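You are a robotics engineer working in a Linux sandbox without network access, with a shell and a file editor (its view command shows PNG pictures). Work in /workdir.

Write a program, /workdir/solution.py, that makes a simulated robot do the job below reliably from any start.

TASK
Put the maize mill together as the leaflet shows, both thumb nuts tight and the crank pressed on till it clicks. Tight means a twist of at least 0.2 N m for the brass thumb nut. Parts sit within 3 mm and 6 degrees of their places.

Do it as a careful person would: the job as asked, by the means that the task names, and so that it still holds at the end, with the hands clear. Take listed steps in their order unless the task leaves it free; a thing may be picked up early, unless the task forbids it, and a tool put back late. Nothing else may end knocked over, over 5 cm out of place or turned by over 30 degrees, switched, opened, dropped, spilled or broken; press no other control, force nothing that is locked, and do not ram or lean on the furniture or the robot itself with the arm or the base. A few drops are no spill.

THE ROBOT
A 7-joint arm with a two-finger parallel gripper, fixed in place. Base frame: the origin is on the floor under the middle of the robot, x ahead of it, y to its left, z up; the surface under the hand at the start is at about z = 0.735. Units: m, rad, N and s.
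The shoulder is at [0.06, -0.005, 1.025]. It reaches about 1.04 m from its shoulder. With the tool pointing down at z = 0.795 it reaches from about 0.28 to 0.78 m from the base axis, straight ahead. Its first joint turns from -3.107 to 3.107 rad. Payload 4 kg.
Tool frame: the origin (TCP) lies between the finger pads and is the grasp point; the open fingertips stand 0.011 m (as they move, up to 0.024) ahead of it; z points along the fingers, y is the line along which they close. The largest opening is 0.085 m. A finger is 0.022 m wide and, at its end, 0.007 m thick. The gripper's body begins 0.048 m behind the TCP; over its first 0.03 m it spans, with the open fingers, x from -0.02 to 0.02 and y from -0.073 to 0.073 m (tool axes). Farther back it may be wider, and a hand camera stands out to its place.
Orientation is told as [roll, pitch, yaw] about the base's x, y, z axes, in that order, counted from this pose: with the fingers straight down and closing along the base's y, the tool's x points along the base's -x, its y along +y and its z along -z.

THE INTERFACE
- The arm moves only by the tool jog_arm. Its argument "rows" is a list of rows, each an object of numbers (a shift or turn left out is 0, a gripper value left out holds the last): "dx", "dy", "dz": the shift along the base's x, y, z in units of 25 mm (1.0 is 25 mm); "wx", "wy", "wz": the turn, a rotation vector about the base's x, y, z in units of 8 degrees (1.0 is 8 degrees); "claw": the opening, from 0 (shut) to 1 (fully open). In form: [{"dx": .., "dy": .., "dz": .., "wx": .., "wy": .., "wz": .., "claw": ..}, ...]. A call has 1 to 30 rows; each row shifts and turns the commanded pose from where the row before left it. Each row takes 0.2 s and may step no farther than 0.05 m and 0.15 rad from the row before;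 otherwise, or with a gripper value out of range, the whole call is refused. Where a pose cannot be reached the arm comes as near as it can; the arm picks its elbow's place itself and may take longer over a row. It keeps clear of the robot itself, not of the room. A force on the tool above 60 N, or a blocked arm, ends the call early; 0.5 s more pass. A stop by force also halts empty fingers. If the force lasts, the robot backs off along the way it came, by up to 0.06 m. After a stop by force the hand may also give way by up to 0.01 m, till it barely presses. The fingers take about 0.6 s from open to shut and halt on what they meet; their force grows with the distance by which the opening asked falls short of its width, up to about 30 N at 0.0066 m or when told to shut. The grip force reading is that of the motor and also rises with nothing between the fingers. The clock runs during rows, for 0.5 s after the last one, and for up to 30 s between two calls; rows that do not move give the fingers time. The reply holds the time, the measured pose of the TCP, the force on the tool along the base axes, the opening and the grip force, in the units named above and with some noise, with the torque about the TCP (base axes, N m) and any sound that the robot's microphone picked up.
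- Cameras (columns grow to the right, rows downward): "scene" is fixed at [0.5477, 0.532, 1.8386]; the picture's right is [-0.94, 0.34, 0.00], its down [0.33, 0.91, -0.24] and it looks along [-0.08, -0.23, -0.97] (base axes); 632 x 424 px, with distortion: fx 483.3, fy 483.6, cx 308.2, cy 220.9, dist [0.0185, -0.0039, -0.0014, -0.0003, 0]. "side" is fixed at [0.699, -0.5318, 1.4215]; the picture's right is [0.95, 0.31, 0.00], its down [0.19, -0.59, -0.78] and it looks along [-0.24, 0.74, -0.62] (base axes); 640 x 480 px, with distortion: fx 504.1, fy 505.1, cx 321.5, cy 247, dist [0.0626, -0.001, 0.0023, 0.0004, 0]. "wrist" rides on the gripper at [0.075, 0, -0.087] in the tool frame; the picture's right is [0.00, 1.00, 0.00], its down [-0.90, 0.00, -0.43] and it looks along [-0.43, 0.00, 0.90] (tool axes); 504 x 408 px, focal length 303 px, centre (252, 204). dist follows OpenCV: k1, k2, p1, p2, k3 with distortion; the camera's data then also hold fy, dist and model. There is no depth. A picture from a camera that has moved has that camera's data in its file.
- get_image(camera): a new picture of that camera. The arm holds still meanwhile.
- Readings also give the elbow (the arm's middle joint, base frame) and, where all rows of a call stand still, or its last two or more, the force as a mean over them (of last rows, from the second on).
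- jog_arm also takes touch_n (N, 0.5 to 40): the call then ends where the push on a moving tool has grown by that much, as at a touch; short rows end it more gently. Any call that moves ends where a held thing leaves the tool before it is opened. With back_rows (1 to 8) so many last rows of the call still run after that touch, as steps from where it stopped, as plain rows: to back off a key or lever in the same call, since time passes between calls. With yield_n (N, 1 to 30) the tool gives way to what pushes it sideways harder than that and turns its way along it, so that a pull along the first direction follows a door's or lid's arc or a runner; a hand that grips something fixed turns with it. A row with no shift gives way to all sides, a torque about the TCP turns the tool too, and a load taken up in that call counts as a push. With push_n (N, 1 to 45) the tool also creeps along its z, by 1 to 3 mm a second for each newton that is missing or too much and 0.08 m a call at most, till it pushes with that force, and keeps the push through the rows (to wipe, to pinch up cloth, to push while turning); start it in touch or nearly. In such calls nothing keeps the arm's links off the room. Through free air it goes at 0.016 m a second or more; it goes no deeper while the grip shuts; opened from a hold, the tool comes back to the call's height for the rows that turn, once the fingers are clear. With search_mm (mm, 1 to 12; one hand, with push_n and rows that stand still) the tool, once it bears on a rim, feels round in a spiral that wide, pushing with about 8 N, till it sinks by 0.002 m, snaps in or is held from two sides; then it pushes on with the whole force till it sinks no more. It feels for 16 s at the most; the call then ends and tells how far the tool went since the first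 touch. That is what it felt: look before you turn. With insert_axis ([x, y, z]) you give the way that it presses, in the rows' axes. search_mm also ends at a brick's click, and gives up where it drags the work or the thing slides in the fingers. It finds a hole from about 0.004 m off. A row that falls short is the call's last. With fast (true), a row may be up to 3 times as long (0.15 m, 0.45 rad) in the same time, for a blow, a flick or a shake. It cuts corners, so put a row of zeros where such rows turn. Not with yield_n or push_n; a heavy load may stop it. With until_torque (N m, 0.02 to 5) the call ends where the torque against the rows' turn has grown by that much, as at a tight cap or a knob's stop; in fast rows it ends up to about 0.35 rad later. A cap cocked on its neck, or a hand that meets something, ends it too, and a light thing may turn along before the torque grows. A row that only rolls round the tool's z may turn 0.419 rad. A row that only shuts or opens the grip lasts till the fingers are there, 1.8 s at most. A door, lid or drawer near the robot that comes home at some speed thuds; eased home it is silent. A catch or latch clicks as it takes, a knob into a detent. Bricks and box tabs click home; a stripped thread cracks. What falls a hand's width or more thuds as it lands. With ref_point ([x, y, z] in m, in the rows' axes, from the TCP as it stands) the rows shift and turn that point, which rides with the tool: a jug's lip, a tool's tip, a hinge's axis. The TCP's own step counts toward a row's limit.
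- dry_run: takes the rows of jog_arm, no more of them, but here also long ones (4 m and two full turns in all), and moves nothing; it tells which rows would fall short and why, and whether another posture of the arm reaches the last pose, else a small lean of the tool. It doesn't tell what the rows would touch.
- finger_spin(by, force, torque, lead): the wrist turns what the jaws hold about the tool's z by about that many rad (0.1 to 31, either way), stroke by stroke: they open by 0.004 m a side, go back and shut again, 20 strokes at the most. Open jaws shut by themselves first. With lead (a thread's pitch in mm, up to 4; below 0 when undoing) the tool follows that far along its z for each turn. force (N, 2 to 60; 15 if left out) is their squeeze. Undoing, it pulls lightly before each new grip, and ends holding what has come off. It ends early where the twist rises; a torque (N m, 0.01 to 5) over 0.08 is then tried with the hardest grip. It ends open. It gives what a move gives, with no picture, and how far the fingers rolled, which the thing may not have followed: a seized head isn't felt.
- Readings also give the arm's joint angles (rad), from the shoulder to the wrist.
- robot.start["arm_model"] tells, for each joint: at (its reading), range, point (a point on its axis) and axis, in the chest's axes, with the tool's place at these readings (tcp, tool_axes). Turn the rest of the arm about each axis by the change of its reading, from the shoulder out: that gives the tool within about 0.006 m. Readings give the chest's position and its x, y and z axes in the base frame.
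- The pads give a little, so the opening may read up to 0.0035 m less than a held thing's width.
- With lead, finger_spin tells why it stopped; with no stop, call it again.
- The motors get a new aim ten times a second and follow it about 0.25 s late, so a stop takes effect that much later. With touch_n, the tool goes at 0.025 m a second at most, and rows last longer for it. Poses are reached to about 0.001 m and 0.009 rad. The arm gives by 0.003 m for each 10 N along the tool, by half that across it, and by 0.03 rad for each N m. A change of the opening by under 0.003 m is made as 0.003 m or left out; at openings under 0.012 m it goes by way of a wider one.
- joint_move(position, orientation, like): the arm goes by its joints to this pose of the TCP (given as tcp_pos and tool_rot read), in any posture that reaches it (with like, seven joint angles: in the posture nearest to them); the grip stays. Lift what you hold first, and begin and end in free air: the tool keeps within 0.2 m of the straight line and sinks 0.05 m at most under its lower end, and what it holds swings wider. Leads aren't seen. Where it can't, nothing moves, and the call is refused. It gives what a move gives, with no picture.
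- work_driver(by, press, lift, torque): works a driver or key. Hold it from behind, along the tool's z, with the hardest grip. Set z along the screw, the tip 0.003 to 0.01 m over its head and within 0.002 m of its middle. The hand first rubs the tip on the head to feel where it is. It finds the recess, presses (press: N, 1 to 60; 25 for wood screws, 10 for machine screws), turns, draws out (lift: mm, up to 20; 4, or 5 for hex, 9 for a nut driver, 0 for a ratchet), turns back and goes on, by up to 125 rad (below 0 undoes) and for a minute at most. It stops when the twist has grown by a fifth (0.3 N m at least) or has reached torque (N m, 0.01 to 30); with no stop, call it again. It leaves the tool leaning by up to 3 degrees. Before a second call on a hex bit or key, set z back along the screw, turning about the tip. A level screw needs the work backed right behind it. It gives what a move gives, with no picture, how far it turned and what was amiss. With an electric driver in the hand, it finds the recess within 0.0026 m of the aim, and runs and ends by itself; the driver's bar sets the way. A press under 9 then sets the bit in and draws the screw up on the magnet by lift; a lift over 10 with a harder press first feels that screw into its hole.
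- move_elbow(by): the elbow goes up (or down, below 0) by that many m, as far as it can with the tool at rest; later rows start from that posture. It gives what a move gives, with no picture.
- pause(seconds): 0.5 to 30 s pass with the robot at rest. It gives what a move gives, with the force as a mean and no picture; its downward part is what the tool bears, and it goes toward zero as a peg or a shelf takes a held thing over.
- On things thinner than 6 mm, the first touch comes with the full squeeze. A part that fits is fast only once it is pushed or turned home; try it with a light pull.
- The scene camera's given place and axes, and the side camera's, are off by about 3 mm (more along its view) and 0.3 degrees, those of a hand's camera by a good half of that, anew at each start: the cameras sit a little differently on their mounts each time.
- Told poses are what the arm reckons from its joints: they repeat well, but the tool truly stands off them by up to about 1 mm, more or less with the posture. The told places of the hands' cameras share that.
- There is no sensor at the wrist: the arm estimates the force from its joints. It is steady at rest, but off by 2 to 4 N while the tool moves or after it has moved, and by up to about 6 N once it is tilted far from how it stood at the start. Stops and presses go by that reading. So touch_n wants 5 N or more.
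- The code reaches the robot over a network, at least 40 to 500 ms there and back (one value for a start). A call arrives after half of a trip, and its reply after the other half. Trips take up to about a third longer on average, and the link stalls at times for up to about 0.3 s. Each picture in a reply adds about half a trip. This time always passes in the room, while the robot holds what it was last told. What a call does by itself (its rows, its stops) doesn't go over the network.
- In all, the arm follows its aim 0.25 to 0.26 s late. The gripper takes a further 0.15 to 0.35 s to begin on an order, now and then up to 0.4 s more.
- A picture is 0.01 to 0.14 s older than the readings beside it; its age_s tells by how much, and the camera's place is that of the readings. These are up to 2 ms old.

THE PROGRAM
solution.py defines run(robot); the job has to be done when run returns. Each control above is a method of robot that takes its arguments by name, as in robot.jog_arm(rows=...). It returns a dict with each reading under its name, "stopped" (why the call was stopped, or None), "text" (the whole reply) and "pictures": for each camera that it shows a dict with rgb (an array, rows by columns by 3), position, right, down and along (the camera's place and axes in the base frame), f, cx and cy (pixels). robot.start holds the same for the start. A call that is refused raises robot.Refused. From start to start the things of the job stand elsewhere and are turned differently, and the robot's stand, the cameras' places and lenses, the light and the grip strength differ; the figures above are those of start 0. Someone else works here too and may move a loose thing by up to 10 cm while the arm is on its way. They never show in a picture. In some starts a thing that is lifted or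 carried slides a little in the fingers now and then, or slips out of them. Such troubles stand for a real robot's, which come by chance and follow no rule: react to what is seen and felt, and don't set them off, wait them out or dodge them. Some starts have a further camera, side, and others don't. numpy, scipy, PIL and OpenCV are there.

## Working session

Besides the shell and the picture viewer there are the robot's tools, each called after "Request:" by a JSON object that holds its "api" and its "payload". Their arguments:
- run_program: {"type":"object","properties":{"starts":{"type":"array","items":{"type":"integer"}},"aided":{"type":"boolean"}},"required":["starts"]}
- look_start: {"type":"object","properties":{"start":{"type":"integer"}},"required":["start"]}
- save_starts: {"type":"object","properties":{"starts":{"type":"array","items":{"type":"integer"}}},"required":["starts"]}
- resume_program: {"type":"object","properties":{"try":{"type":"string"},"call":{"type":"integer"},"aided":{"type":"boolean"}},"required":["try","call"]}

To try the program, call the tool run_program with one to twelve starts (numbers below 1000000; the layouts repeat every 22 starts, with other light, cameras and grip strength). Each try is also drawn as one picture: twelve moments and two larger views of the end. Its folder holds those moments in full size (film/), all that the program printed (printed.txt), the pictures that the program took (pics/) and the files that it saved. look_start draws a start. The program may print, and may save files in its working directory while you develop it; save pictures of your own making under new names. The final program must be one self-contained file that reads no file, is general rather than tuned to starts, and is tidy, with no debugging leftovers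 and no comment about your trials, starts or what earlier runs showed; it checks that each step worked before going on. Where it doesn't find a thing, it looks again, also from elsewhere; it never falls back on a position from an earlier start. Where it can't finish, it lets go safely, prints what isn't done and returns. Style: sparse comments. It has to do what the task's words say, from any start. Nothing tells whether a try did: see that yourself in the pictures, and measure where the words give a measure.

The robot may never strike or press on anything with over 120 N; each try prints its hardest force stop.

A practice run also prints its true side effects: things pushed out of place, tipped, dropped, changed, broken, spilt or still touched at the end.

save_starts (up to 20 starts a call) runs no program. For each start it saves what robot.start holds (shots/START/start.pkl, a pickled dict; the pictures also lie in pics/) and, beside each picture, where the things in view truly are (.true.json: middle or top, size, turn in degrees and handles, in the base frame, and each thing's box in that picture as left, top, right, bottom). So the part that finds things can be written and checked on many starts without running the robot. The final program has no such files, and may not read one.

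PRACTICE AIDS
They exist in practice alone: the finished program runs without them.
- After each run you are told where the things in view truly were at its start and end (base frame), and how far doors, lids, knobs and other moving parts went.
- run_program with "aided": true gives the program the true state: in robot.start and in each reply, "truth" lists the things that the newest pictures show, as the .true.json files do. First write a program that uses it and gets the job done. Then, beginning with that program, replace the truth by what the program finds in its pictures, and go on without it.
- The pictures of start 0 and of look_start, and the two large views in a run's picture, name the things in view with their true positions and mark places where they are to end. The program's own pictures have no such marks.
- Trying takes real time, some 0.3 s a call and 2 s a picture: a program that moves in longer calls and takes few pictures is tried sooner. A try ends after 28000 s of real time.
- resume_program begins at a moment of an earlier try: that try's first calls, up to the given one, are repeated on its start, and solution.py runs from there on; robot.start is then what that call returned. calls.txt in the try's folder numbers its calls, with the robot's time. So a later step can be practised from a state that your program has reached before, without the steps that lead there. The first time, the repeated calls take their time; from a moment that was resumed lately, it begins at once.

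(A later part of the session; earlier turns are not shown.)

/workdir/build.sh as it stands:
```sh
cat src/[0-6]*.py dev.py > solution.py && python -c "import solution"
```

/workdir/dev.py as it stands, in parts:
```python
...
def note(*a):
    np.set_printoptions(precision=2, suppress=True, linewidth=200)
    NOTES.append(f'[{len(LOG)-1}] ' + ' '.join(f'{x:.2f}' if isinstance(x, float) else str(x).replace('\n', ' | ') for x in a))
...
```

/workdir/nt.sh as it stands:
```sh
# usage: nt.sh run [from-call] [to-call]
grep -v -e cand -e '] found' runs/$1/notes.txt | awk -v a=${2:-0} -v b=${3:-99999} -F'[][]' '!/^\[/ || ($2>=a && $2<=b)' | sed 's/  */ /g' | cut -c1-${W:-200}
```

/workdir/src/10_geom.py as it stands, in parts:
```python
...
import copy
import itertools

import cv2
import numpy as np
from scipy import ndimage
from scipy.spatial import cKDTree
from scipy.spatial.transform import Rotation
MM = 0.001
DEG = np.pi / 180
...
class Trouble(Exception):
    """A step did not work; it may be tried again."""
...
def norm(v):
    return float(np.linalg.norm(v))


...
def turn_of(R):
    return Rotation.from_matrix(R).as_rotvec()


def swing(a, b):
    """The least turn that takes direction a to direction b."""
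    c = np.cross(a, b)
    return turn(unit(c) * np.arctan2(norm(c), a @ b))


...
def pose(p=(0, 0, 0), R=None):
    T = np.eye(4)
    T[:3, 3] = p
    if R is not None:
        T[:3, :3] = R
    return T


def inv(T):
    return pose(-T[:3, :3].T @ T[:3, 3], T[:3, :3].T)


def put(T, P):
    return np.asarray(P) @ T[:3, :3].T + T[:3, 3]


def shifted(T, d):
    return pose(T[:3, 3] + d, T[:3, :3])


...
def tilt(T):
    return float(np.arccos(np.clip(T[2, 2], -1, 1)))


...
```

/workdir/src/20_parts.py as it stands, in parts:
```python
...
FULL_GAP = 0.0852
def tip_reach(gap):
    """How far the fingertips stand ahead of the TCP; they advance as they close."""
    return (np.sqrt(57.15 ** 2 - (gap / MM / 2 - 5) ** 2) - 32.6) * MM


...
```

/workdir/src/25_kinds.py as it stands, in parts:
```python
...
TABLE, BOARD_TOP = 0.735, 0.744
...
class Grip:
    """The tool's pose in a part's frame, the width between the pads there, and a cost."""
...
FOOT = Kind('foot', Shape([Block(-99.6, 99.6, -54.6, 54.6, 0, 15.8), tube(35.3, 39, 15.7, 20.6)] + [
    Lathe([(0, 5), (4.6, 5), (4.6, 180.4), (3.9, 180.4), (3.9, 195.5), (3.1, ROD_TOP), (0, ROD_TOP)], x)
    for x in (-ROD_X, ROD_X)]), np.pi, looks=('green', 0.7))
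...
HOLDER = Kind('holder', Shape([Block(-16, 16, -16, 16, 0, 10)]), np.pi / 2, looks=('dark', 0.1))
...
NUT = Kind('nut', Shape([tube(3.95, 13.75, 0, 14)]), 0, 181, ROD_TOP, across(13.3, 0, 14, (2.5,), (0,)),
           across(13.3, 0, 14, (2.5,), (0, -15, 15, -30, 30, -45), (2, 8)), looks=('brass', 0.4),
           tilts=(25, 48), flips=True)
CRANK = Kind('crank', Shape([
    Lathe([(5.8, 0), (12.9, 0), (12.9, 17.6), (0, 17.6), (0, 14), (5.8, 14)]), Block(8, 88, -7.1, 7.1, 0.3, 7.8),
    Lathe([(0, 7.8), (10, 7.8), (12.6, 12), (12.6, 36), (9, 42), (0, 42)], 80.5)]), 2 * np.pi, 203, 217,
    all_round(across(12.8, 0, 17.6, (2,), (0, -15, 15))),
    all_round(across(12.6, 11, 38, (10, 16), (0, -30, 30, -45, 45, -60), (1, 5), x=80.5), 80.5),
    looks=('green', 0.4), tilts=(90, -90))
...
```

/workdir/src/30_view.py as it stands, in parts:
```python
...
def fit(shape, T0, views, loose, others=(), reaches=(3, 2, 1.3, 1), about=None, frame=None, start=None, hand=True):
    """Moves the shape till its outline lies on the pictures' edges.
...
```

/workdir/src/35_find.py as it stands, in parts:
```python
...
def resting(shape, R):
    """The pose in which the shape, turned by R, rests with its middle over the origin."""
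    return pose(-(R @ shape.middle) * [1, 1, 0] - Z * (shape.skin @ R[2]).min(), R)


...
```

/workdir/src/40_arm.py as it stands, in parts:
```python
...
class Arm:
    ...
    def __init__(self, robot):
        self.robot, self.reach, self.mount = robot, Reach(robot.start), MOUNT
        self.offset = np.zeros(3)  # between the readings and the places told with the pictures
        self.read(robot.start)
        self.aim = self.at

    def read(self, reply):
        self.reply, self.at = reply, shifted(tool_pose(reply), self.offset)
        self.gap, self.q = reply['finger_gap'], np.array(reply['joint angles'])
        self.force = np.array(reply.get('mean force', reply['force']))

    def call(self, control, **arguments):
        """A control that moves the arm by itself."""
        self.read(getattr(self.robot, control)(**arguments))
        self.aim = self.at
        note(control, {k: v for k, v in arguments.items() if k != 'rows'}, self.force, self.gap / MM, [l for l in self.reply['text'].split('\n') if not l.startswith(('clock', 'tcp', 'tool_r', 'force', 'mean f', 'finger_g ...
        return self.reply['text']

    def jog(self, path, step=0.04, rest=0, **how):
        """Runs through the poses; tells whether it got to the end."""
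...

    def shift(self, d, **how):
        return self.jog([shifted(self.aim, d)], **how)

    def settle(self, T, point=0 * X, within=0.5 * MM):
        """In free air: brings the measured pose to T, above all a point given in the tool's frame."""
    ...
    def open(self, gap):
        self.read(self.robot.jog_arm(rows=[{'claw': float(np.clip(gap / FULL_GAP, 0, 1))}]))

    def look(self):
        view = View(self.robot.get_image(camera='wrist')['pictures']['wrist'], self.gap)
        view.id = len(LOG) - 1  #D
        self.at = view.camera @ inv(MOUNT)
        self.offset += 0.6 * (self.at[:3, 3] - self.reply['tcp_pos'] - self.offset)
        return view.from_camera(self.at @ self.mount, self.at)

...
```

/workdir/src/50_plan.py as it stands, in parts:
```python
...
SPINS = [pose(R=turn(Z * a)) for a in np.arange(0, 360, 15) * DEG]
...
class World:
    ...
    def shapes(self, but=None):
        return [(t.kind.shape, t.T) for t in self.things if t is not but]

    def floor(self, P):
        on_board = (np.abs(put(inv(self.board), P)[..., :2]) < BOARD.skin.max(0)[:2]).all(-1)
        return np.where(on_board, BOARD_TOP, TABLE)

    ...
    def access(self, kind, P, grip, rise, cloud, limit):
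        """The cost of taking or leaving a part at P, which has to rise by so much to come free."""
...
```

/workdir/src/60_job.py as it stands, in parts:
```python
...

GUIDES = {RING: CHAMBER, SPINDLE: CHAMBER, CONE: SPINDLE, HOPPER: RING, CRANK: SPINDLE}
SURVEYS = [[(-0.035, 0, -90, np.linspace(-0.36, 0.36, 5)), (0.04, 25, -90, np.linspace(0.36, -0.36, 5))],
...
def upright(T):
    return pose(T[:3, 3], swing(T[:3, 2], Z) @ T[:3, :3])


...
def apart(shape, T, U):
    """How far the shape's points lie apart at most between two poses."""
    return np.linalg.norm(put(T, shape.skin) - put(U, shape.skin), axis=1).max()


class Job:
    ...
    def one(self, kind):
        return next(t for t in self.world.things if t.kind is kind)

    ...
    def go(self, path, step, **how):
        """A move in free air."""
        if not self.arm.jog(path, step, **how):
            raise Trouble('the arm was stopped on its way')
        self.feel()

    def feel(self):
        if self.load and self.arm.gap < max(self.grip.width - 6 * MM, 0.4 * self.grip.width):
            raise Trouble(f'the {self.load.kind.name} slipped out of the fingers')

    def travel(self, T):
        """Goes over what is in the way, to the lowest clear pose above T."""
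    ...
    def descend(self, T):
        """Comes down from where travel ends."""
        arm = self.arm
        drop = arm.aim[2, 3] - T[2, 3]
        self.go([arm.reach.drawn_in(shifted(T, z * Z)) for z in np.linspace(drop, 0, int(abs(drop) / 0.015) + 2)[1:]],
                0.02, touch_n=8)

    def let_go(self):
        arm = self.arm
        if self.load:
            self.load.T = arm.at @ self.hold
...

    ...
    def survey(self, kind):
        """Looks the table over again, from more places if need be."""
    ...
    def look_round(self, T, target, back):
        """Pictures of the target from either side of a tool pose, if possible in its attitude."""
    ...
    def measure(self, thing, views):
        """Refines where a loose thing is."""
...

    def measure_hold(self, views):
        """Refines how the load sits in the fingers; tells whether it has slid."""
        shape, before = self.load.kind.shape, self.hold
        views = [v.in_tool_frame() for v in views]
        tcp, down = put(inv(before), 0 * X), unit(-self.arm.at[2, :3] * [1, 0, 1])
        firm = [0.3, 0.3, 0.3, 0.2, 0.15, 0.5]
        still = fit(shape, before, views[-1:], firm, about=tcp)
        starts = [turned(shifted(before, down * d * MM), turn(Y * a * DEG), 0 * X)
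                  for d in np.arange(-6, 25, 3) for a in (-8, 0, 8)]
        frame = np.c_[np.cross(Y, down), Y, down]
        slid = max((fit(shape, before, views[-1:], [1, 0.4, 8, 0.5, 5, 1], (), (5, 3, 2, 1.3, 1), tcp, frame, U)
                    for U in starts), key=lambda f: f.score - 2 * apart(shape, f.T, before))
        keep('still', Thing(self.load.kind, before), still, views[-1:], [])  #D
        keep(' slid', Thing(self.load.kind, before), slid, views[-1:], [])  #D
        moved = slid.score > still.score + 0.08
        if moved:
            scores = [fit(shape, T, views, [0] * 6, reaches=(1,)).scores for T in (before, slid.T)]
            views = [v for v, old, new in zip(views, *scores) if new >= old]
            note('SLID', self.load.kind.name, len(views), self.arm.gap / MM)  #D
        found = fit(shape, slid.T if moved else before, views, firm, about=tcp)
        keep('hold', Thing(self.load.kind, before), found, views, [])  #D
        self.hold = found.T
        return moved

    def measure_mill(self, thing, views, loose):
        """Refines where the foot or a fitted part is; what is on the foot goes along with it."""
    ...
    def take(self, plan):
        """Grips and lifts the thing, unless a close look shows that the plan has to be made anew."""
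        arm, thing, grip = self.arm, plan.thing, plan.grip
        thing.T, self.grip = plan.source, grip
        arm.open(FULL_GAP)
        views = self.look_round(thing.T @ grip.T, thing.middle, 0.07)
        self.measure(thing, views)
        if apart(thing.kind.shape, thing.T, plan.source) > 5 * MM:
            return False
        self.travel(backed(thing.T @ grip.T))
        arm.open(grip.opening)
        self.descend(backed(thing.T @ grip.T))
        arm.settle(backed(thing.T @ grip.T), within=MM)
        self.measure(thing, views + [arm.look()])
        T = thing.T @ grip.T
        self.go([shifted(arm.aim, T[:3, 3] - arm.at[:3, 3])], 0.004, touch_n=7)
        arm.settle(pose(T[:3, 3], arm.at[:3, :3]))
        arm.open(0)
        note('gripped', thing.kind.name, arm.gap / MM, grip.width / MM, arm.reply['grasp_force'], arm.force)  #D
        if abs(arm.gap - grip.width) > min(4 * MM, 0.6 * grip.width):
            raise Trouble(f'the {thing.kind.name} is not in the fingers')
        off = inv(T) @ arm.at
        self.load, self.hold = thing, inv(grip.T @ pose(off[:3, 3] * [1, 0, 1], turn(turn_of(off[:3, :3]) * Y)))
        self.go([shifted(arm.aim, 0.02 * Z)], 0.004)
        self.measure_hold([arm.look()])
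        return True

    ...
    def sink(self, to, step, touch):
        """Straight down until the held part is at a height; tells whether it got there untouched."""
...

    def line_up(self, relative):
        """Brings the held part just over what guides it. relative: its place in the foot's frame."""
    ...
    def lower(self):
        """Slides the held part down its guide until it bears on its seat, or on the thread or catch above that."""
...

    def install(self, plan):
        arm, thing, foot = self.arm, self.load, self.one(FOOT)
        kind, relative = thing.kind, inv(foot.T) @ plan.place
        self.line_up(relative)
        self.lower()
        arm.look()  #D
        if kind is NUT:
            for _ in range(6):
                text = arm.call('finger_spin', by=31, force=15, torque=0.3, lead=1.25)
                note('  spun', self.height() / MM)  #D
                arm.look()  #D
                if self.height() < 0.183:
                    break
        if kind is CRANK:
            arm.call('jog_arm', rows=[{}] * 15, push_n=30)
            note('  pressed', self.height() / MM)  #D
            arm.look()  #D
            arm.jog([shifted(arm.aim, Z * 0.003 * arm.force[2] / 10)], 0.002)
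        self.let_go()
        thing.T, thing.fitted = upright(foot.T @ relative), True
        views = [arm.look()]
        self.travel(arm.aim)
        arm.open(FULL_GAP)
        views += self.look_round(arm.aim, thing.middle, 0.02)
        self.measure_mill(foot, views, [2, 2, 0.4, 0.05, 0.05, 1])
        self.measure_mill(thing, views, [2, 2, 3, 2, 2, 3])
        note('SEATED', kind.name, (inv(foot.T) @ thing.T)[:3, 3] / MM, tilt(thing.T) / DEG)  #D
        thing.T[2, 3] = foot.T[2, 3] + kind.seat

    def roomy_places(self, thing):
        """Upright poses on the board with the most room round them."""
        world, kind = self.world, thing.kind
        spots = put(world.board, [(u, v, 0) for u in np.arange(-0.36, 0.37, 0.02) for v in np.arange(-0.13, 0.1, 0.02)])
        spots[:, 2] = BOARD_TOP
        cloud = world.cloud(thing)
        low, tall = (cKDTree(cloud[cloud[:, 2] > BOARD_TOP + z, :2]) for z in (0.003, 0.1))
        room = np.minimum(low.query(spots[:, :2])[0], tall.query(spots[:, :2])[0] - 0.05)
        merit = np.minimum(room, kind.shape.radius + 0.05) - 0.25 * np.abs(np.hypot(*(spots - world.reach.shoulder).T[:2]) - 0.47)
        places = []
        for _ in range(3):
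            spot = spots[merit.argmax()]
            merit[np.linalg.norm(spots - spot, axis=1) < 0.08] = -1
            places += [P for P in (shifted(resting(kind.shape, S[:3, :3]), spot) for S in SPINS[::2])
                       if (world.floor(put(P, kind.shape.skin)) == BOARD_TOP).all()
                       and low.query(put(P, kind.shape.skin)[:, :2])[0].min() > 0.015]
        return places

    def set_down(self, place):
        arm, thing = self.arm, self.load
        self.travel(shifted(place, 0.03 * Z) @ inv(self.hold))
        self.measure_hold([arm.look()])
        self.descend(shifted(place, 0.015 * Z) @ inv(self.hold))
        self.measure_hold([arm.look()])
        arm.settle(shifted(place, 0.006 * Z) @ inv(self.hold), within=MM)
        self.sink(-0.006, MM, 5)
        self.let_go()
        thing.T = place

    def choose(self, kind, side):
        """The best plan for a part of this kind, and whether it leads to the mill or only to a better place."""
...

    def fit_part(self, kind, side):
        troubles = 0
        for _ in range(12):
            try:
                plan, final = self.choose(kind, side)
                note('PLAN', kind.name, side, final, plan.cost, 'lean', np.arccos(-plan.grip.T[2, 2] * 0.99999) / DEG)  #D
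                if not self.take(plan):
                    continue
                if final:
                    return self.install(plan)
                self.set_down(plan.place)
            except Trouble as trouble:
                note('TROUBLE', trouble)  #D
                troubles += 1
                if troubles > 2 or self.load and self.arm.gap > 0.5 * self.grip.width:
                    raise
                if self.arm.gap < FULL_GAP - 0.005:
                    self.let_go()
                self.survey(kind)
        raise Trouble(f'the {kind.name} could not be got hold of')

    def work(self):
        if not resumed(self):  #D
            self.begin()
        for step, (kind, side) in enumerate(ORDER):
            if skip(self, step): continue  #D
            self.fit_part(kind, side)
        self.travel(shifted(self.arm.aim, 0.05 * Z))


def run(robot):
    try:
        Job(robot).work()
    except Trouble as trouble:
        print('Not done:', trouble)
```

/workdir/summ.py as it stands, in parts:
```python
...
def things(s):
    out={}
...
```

```bash
cd /workdir; cp -r src src_bak1; python - <<'E'
import re
p='src/40_arm.py'; s=open(p).read()
s=s.replace("""        self.offset = np.zeros(3)  # between the readings and the places told with the pictures
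""","""        self.offset = np.zeros(3)  # between the readings and the places told with the pictures
        self.clicked = False
""")
s=s.replace("""        self.force = np.array(reply.get('mean force', reply['force']))
""","""        self.force = np.array(reply.get('mean force', reply['force']))
        self.clicked |= bool(re.search(r'heard:.*(snap|click)', reply['text']))
""")
s=s.replace("""        return self.reply['text']

""","""        return self.reply['stopped'] or ''

""")
s=s.replace("""    def shift(self, d, **how):
        return self.jog([shifted(self.aim, d)], **how)

""","")
open(p,'w').write(s)
p='src/10_geom.py'; s=open(p).read()
s=s.replace("import itertools\n","import itertools\nimport re\n").replace("from scipy import ndimage\n","")
open(p,'w').write(s)

p='src/60_job.py'; s=open(p).read()
s=s.replace("""    def feel(self):
        if self.load and self.arm.gap < max(self.grip.width - 6 * MM, 0.4 * self.grip.width):
            raise Trouble(f'the {self.load.kind.name} slipped out of the fingers')
""","""    def holds(self):
        return bool(self.load) and -min(6 * MM, 0.6 * self.grip.width) < self.arm.gap - self.grip.width < 8 * MM

    def feel(self):
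        if self.load and not self.holds():
            raise Trouble(f'the {self.load.kind.name} slipped out of the fingers')
""")
s=s.replace("""        if not self.arm.jog(path, step, **how):
            raise Trouble('the arm was stopped on its way')
        self.feel()
""","""        arrived = self.arm.jog(path, step, **how)
        self.feel()
        if not arrived:
            raise Trouble('the arm was stopped on its way')
""")
a=s.index("    def install(self, plan):"); b=s.index("    def roomy_places")
s=s[:a]+'''    def tighten(self):
        for _ in range(6):
            if 'torque' in self.arm.call('finger_spin', by=31, force=15, torque=NUT_TORQUE, lead=PITCH):
                return
        raise Trouble('the nut does not come tight')

    def press(self, forces):
        """Presses harder and harder until the crank clicks, then eases off."""
        arm = self.arm
        for force in forces:
            if not arm.clicked:
                arm.call('jog_arm', rows=[{}] * 6, push_n=force)
                note('  pressed', force, arm.at[2, 3] / MM, arm.clicked)  #D
        for _ in range(4):
            if arm.force[2] > 5:
                arm.jog([shifted(arm.aim, Z * arm.force[2] * 0.25 * MM)], 2 * MM, rest=2)
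                note('  eased', arm.at[2, 3] / MM, arm.force)  #D

    def press_from_above(self, crank):
        arm = self.arm
        top = put(crank.T, 0.018 * Z) + Z * tip_reach(0)
        T = pose(top + 0.01 * Z, swing(arm.aim[:3, 2], -Z) @ arm.aim[:3, :3])
        self.travel(T)
        arm.open(0)
        self.descend(T)
        arm.settle(T, within=MM)
        arm.jog([shifted(arm.aim, -0.02 * Z)], MM, touch_n=6)
        self.press((20, 30, 40))
        self.travel(shifted(arm.aim, 0.02 * Z))
        if not arm.clicked:
            raise Trouble('the crank does not click')

    def inspect(self, thing, place):
        """Looks at a part on the mill; tells whether it is seen at its place, given in the foot's frame."""
        arm, foot = self.arm, self.one(FOOT)
        thing.T, thing.fitted = upright(foot.T @ place), True
        views = [arm.look()]
        self.travel(arm.aim)
        arm.open(FULL_GAP)
        views += self.look_round(arm.aim, thing.middle, 0.02)
        self.measure_mill(foot, views, [2, 2, 0.4, 0.05, 0.05, 1])
        found = self.measure_mill(thing, views, [2, 2, 3, 2, 2, 3])
        off = inv(foot.T @ place) @ thing.T
        note('SEATED', thing.kind.name, found.score, off[:3, 3] / MM, turn_of(off[:3, :3]) / DEG)  #D
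        thing.T[2, 3] = foot.T[2, 3] + thing.kind.seat
        return found.score > 0.4 and abs(off[2, 3]) < 4 * MM

    def install(self, plan):
        arm, thing = self.arm, self.load
        place = inv(self.one(FOOT).T) @ plan.place
        self.line_up(place)
        arm.clicked = False
        self.lower()
        if thing.kind is NUT:
            self.tighten()
        if thing.kind is CRANK:
            self.press((12, 17, 22, 27))
        self.let_go()
        self.inspect(thing, place)
        if thing.kind is CRANK and not arm.clicked:
            self.press_from_above(thing)

'''+s[b:]
a=s.index("    def fit_part(self"); b=s.index("    def work(self)")
s=s[:a]+'''    def put_aside(self):
        """Lifts the load clear and stands it on the board."""
        arm, world, thing = self.arm, self.world, self.load
        self.travel(arm.aim)
        self.measure_hold([arm.look()])
        grip, cloud = Grip(inv(self.hold), self.grip.width, 0), world.cloud(thing)
        places = self.roomy_places(thing)
        costs = [world.access(thing.kind, P, grip, 0.02, cloud, np.inf) for P in places]
        if min(costs, default=np.inf) == np.inf:
            now = resting(thing.kind.shape, (arm.at @ self.hold)[:3, :3])
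            places, costs = [shifted(now, self.roomy_spots(thing)[0])], [0]
        self.set_down(places[np.argmin(costs)])

    def free_hand(self):
        for _ in range(2):
            if self.holds():
                try:
                    self.put_aside()
                except Trouble as trouble:
                    note('TROUBLE aside', trouble)  #D
                    continue
        if self.grip and self.arm.gap < FULL_GAP - 0.005:
            self.let_go()

    def fit_part(self, kind, side):
        troubles = 0
        for _ in range(12):
            thing = None
            try:
                plan, final = self.choose(kind, side)
                note('PLAN', kind.name, side, final, plan.cost, 'lean', np.arccos(-plan.grip.T[2, 2] * 0.99999) / DEG, 'from', plan.thing.middle, tilt(plan.thing.T) / DEG)  #D
                if not self.take(plan):
                    continue
                if final:
                    thing, place = plan.thing, inv(self.one(FOOT).T) @ plan.place
                    return self.install(plan)
                self.set_down(plan.place)
            except Trouble as trouble:
                note('TROUBLE', trouble)  #D
                troubles += 1
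                if troubles > 3 or thing and thing.fitted:
                    raise
                self.free_hand()
                if thing and norm((thing.T - self.one(FOOT).T @ place)[:2, 3]) < 0.01:
                    if kind not in (NUT, CRANK) and self.inspect(thing, place):
                        return
                    self.world.things.remove(thing)
                self.survey(kind)
        raise Trouble(f'the {kind.name} could not be got hold of')

'''+s[b:]
a=s.index("    def roomy_places"); b=s.index("    def set_down")
s=s[:a]+'''    def roomy_spots(self, thing):
        """The points on the board with the most room round them."""
        world, cloud = self.world, self.world.cloud(thing)
        spots = put(world.board, [(u, v, 0) for u in np.arange(-0.36, 0.37, 0.02) for v in np.arange(-0.13, 0.1, 0.02)])
        spots[:, 2] = BOARD_TOP
        low, tall = (cKDTree(cloud[cloud[:, 2] > BOARD_TOP + z, :2]).query(spots[:, :2])[0] for z in (0.003, 0.1))
        merit = (np.minimum(np.minimum(low, tall - 0.05), thing.kind.shape.radius + 0.05)
                 - 0.25 * np.abs(np.hypot(*(spots - world.reach.shoulder).T[:2]) - 0.47))
        best = []
        for _ in range(3):
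            best.append(spots[merit.argmax()])
            merit[np.linalg.norm(spots - best[-1], axis=1) < 0.08] = -1
        return best

    def roomy_places(self, thing):
        world, shape, cloud = self.world, thing.kind.shape, self.world.cloud(thing)
        near = cKDTree(cloud[cloud[:, 2] > BOARD_TOP + 0.003, :2])
        places = [shifted(resting(shape, S[:3, :3]), spot) for spot in self.roomy_spots(thing) for S in SPINS[::2]]
        return [P for P in places if (world.floor(put(P, shape.skin)) == BOARD_TOP).all()
                and near.query(put(P, shape.skin)[:, :2])[0].min() > 0.015]

'''+s[b:]
s=s.replace("""        self.sink(-0.006, MM, 5)
""","""        self.sink(place[2, 3] - BOARD_TOP - 0.006, MM, 5)
""")
s=s.replace("""GUIDES = {""","""NUT_TORQUE, PITCH = 0.3, 1.25  # N m, mm
GUIDES = {""")
s=s.replace("""        self.measure(thing, views)
        if apart""","""        self.measure(thing, views)
        self.glance(views)
        if apart""")
s=s.replace("""    def measure_hold(self, views):""","""    def glance(self, views):
        \"\"\"Checks that the other things in these views are still where they were.\"\"\"
        for thing in [t for t in self.world.things if not t.fitted and t is not self.load and t.kind is not HOLDER]:
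            found = fit(thing.kind.shape, thing.T, views, [2, 2, 1, 2, 2, 2], self.world.shapes(thing), (3, 1.5))
            if found.count > 50: note('  glance', thing.kind.name, found.score, found.count, apart(thing.kind.shape, found.T, thing.T) / MM)  #D

    def measure_hold(self, views):""")
s=s.replace("""    try:
        Job(robot).work()
    except Trouble as trouble:
        print('Not done:', trouble)""","""    job = Job(robot)
    try:
        job.work()
    except Trouble as trouble:
        note('GIVEN UP', trouble)  #D
        print('Not done:', trouble)
        job.free_hand()""")
open(p,'w').write(s)
E
sed -i 's/grep -v -e cand -e .\] found./grep -v -e cand -e "] found" -e glance -e " still " -e " slid "/' nt.sh; cat nt.sh; sh build.sh; python -c "import solution"; rm -f resume.json; df -h /workdir | tail -1; du -sh runs
```

```text
# usage: nt.sh run [from-call] [to-call]
grep -v -e cand -e "] found" -e glance -e " still " -e " slid " runs/$1/notes.txt | awk -v a=${2:-0} -v b=${3:-99999} -F'[][]' '!/^\[/ || ($2>=a && $2<=b)' | sed 's/  */ /g' | cut -c1-${W:-200}
/dev/vda        252G  2.0G   80G   3% /
373M	runs
```

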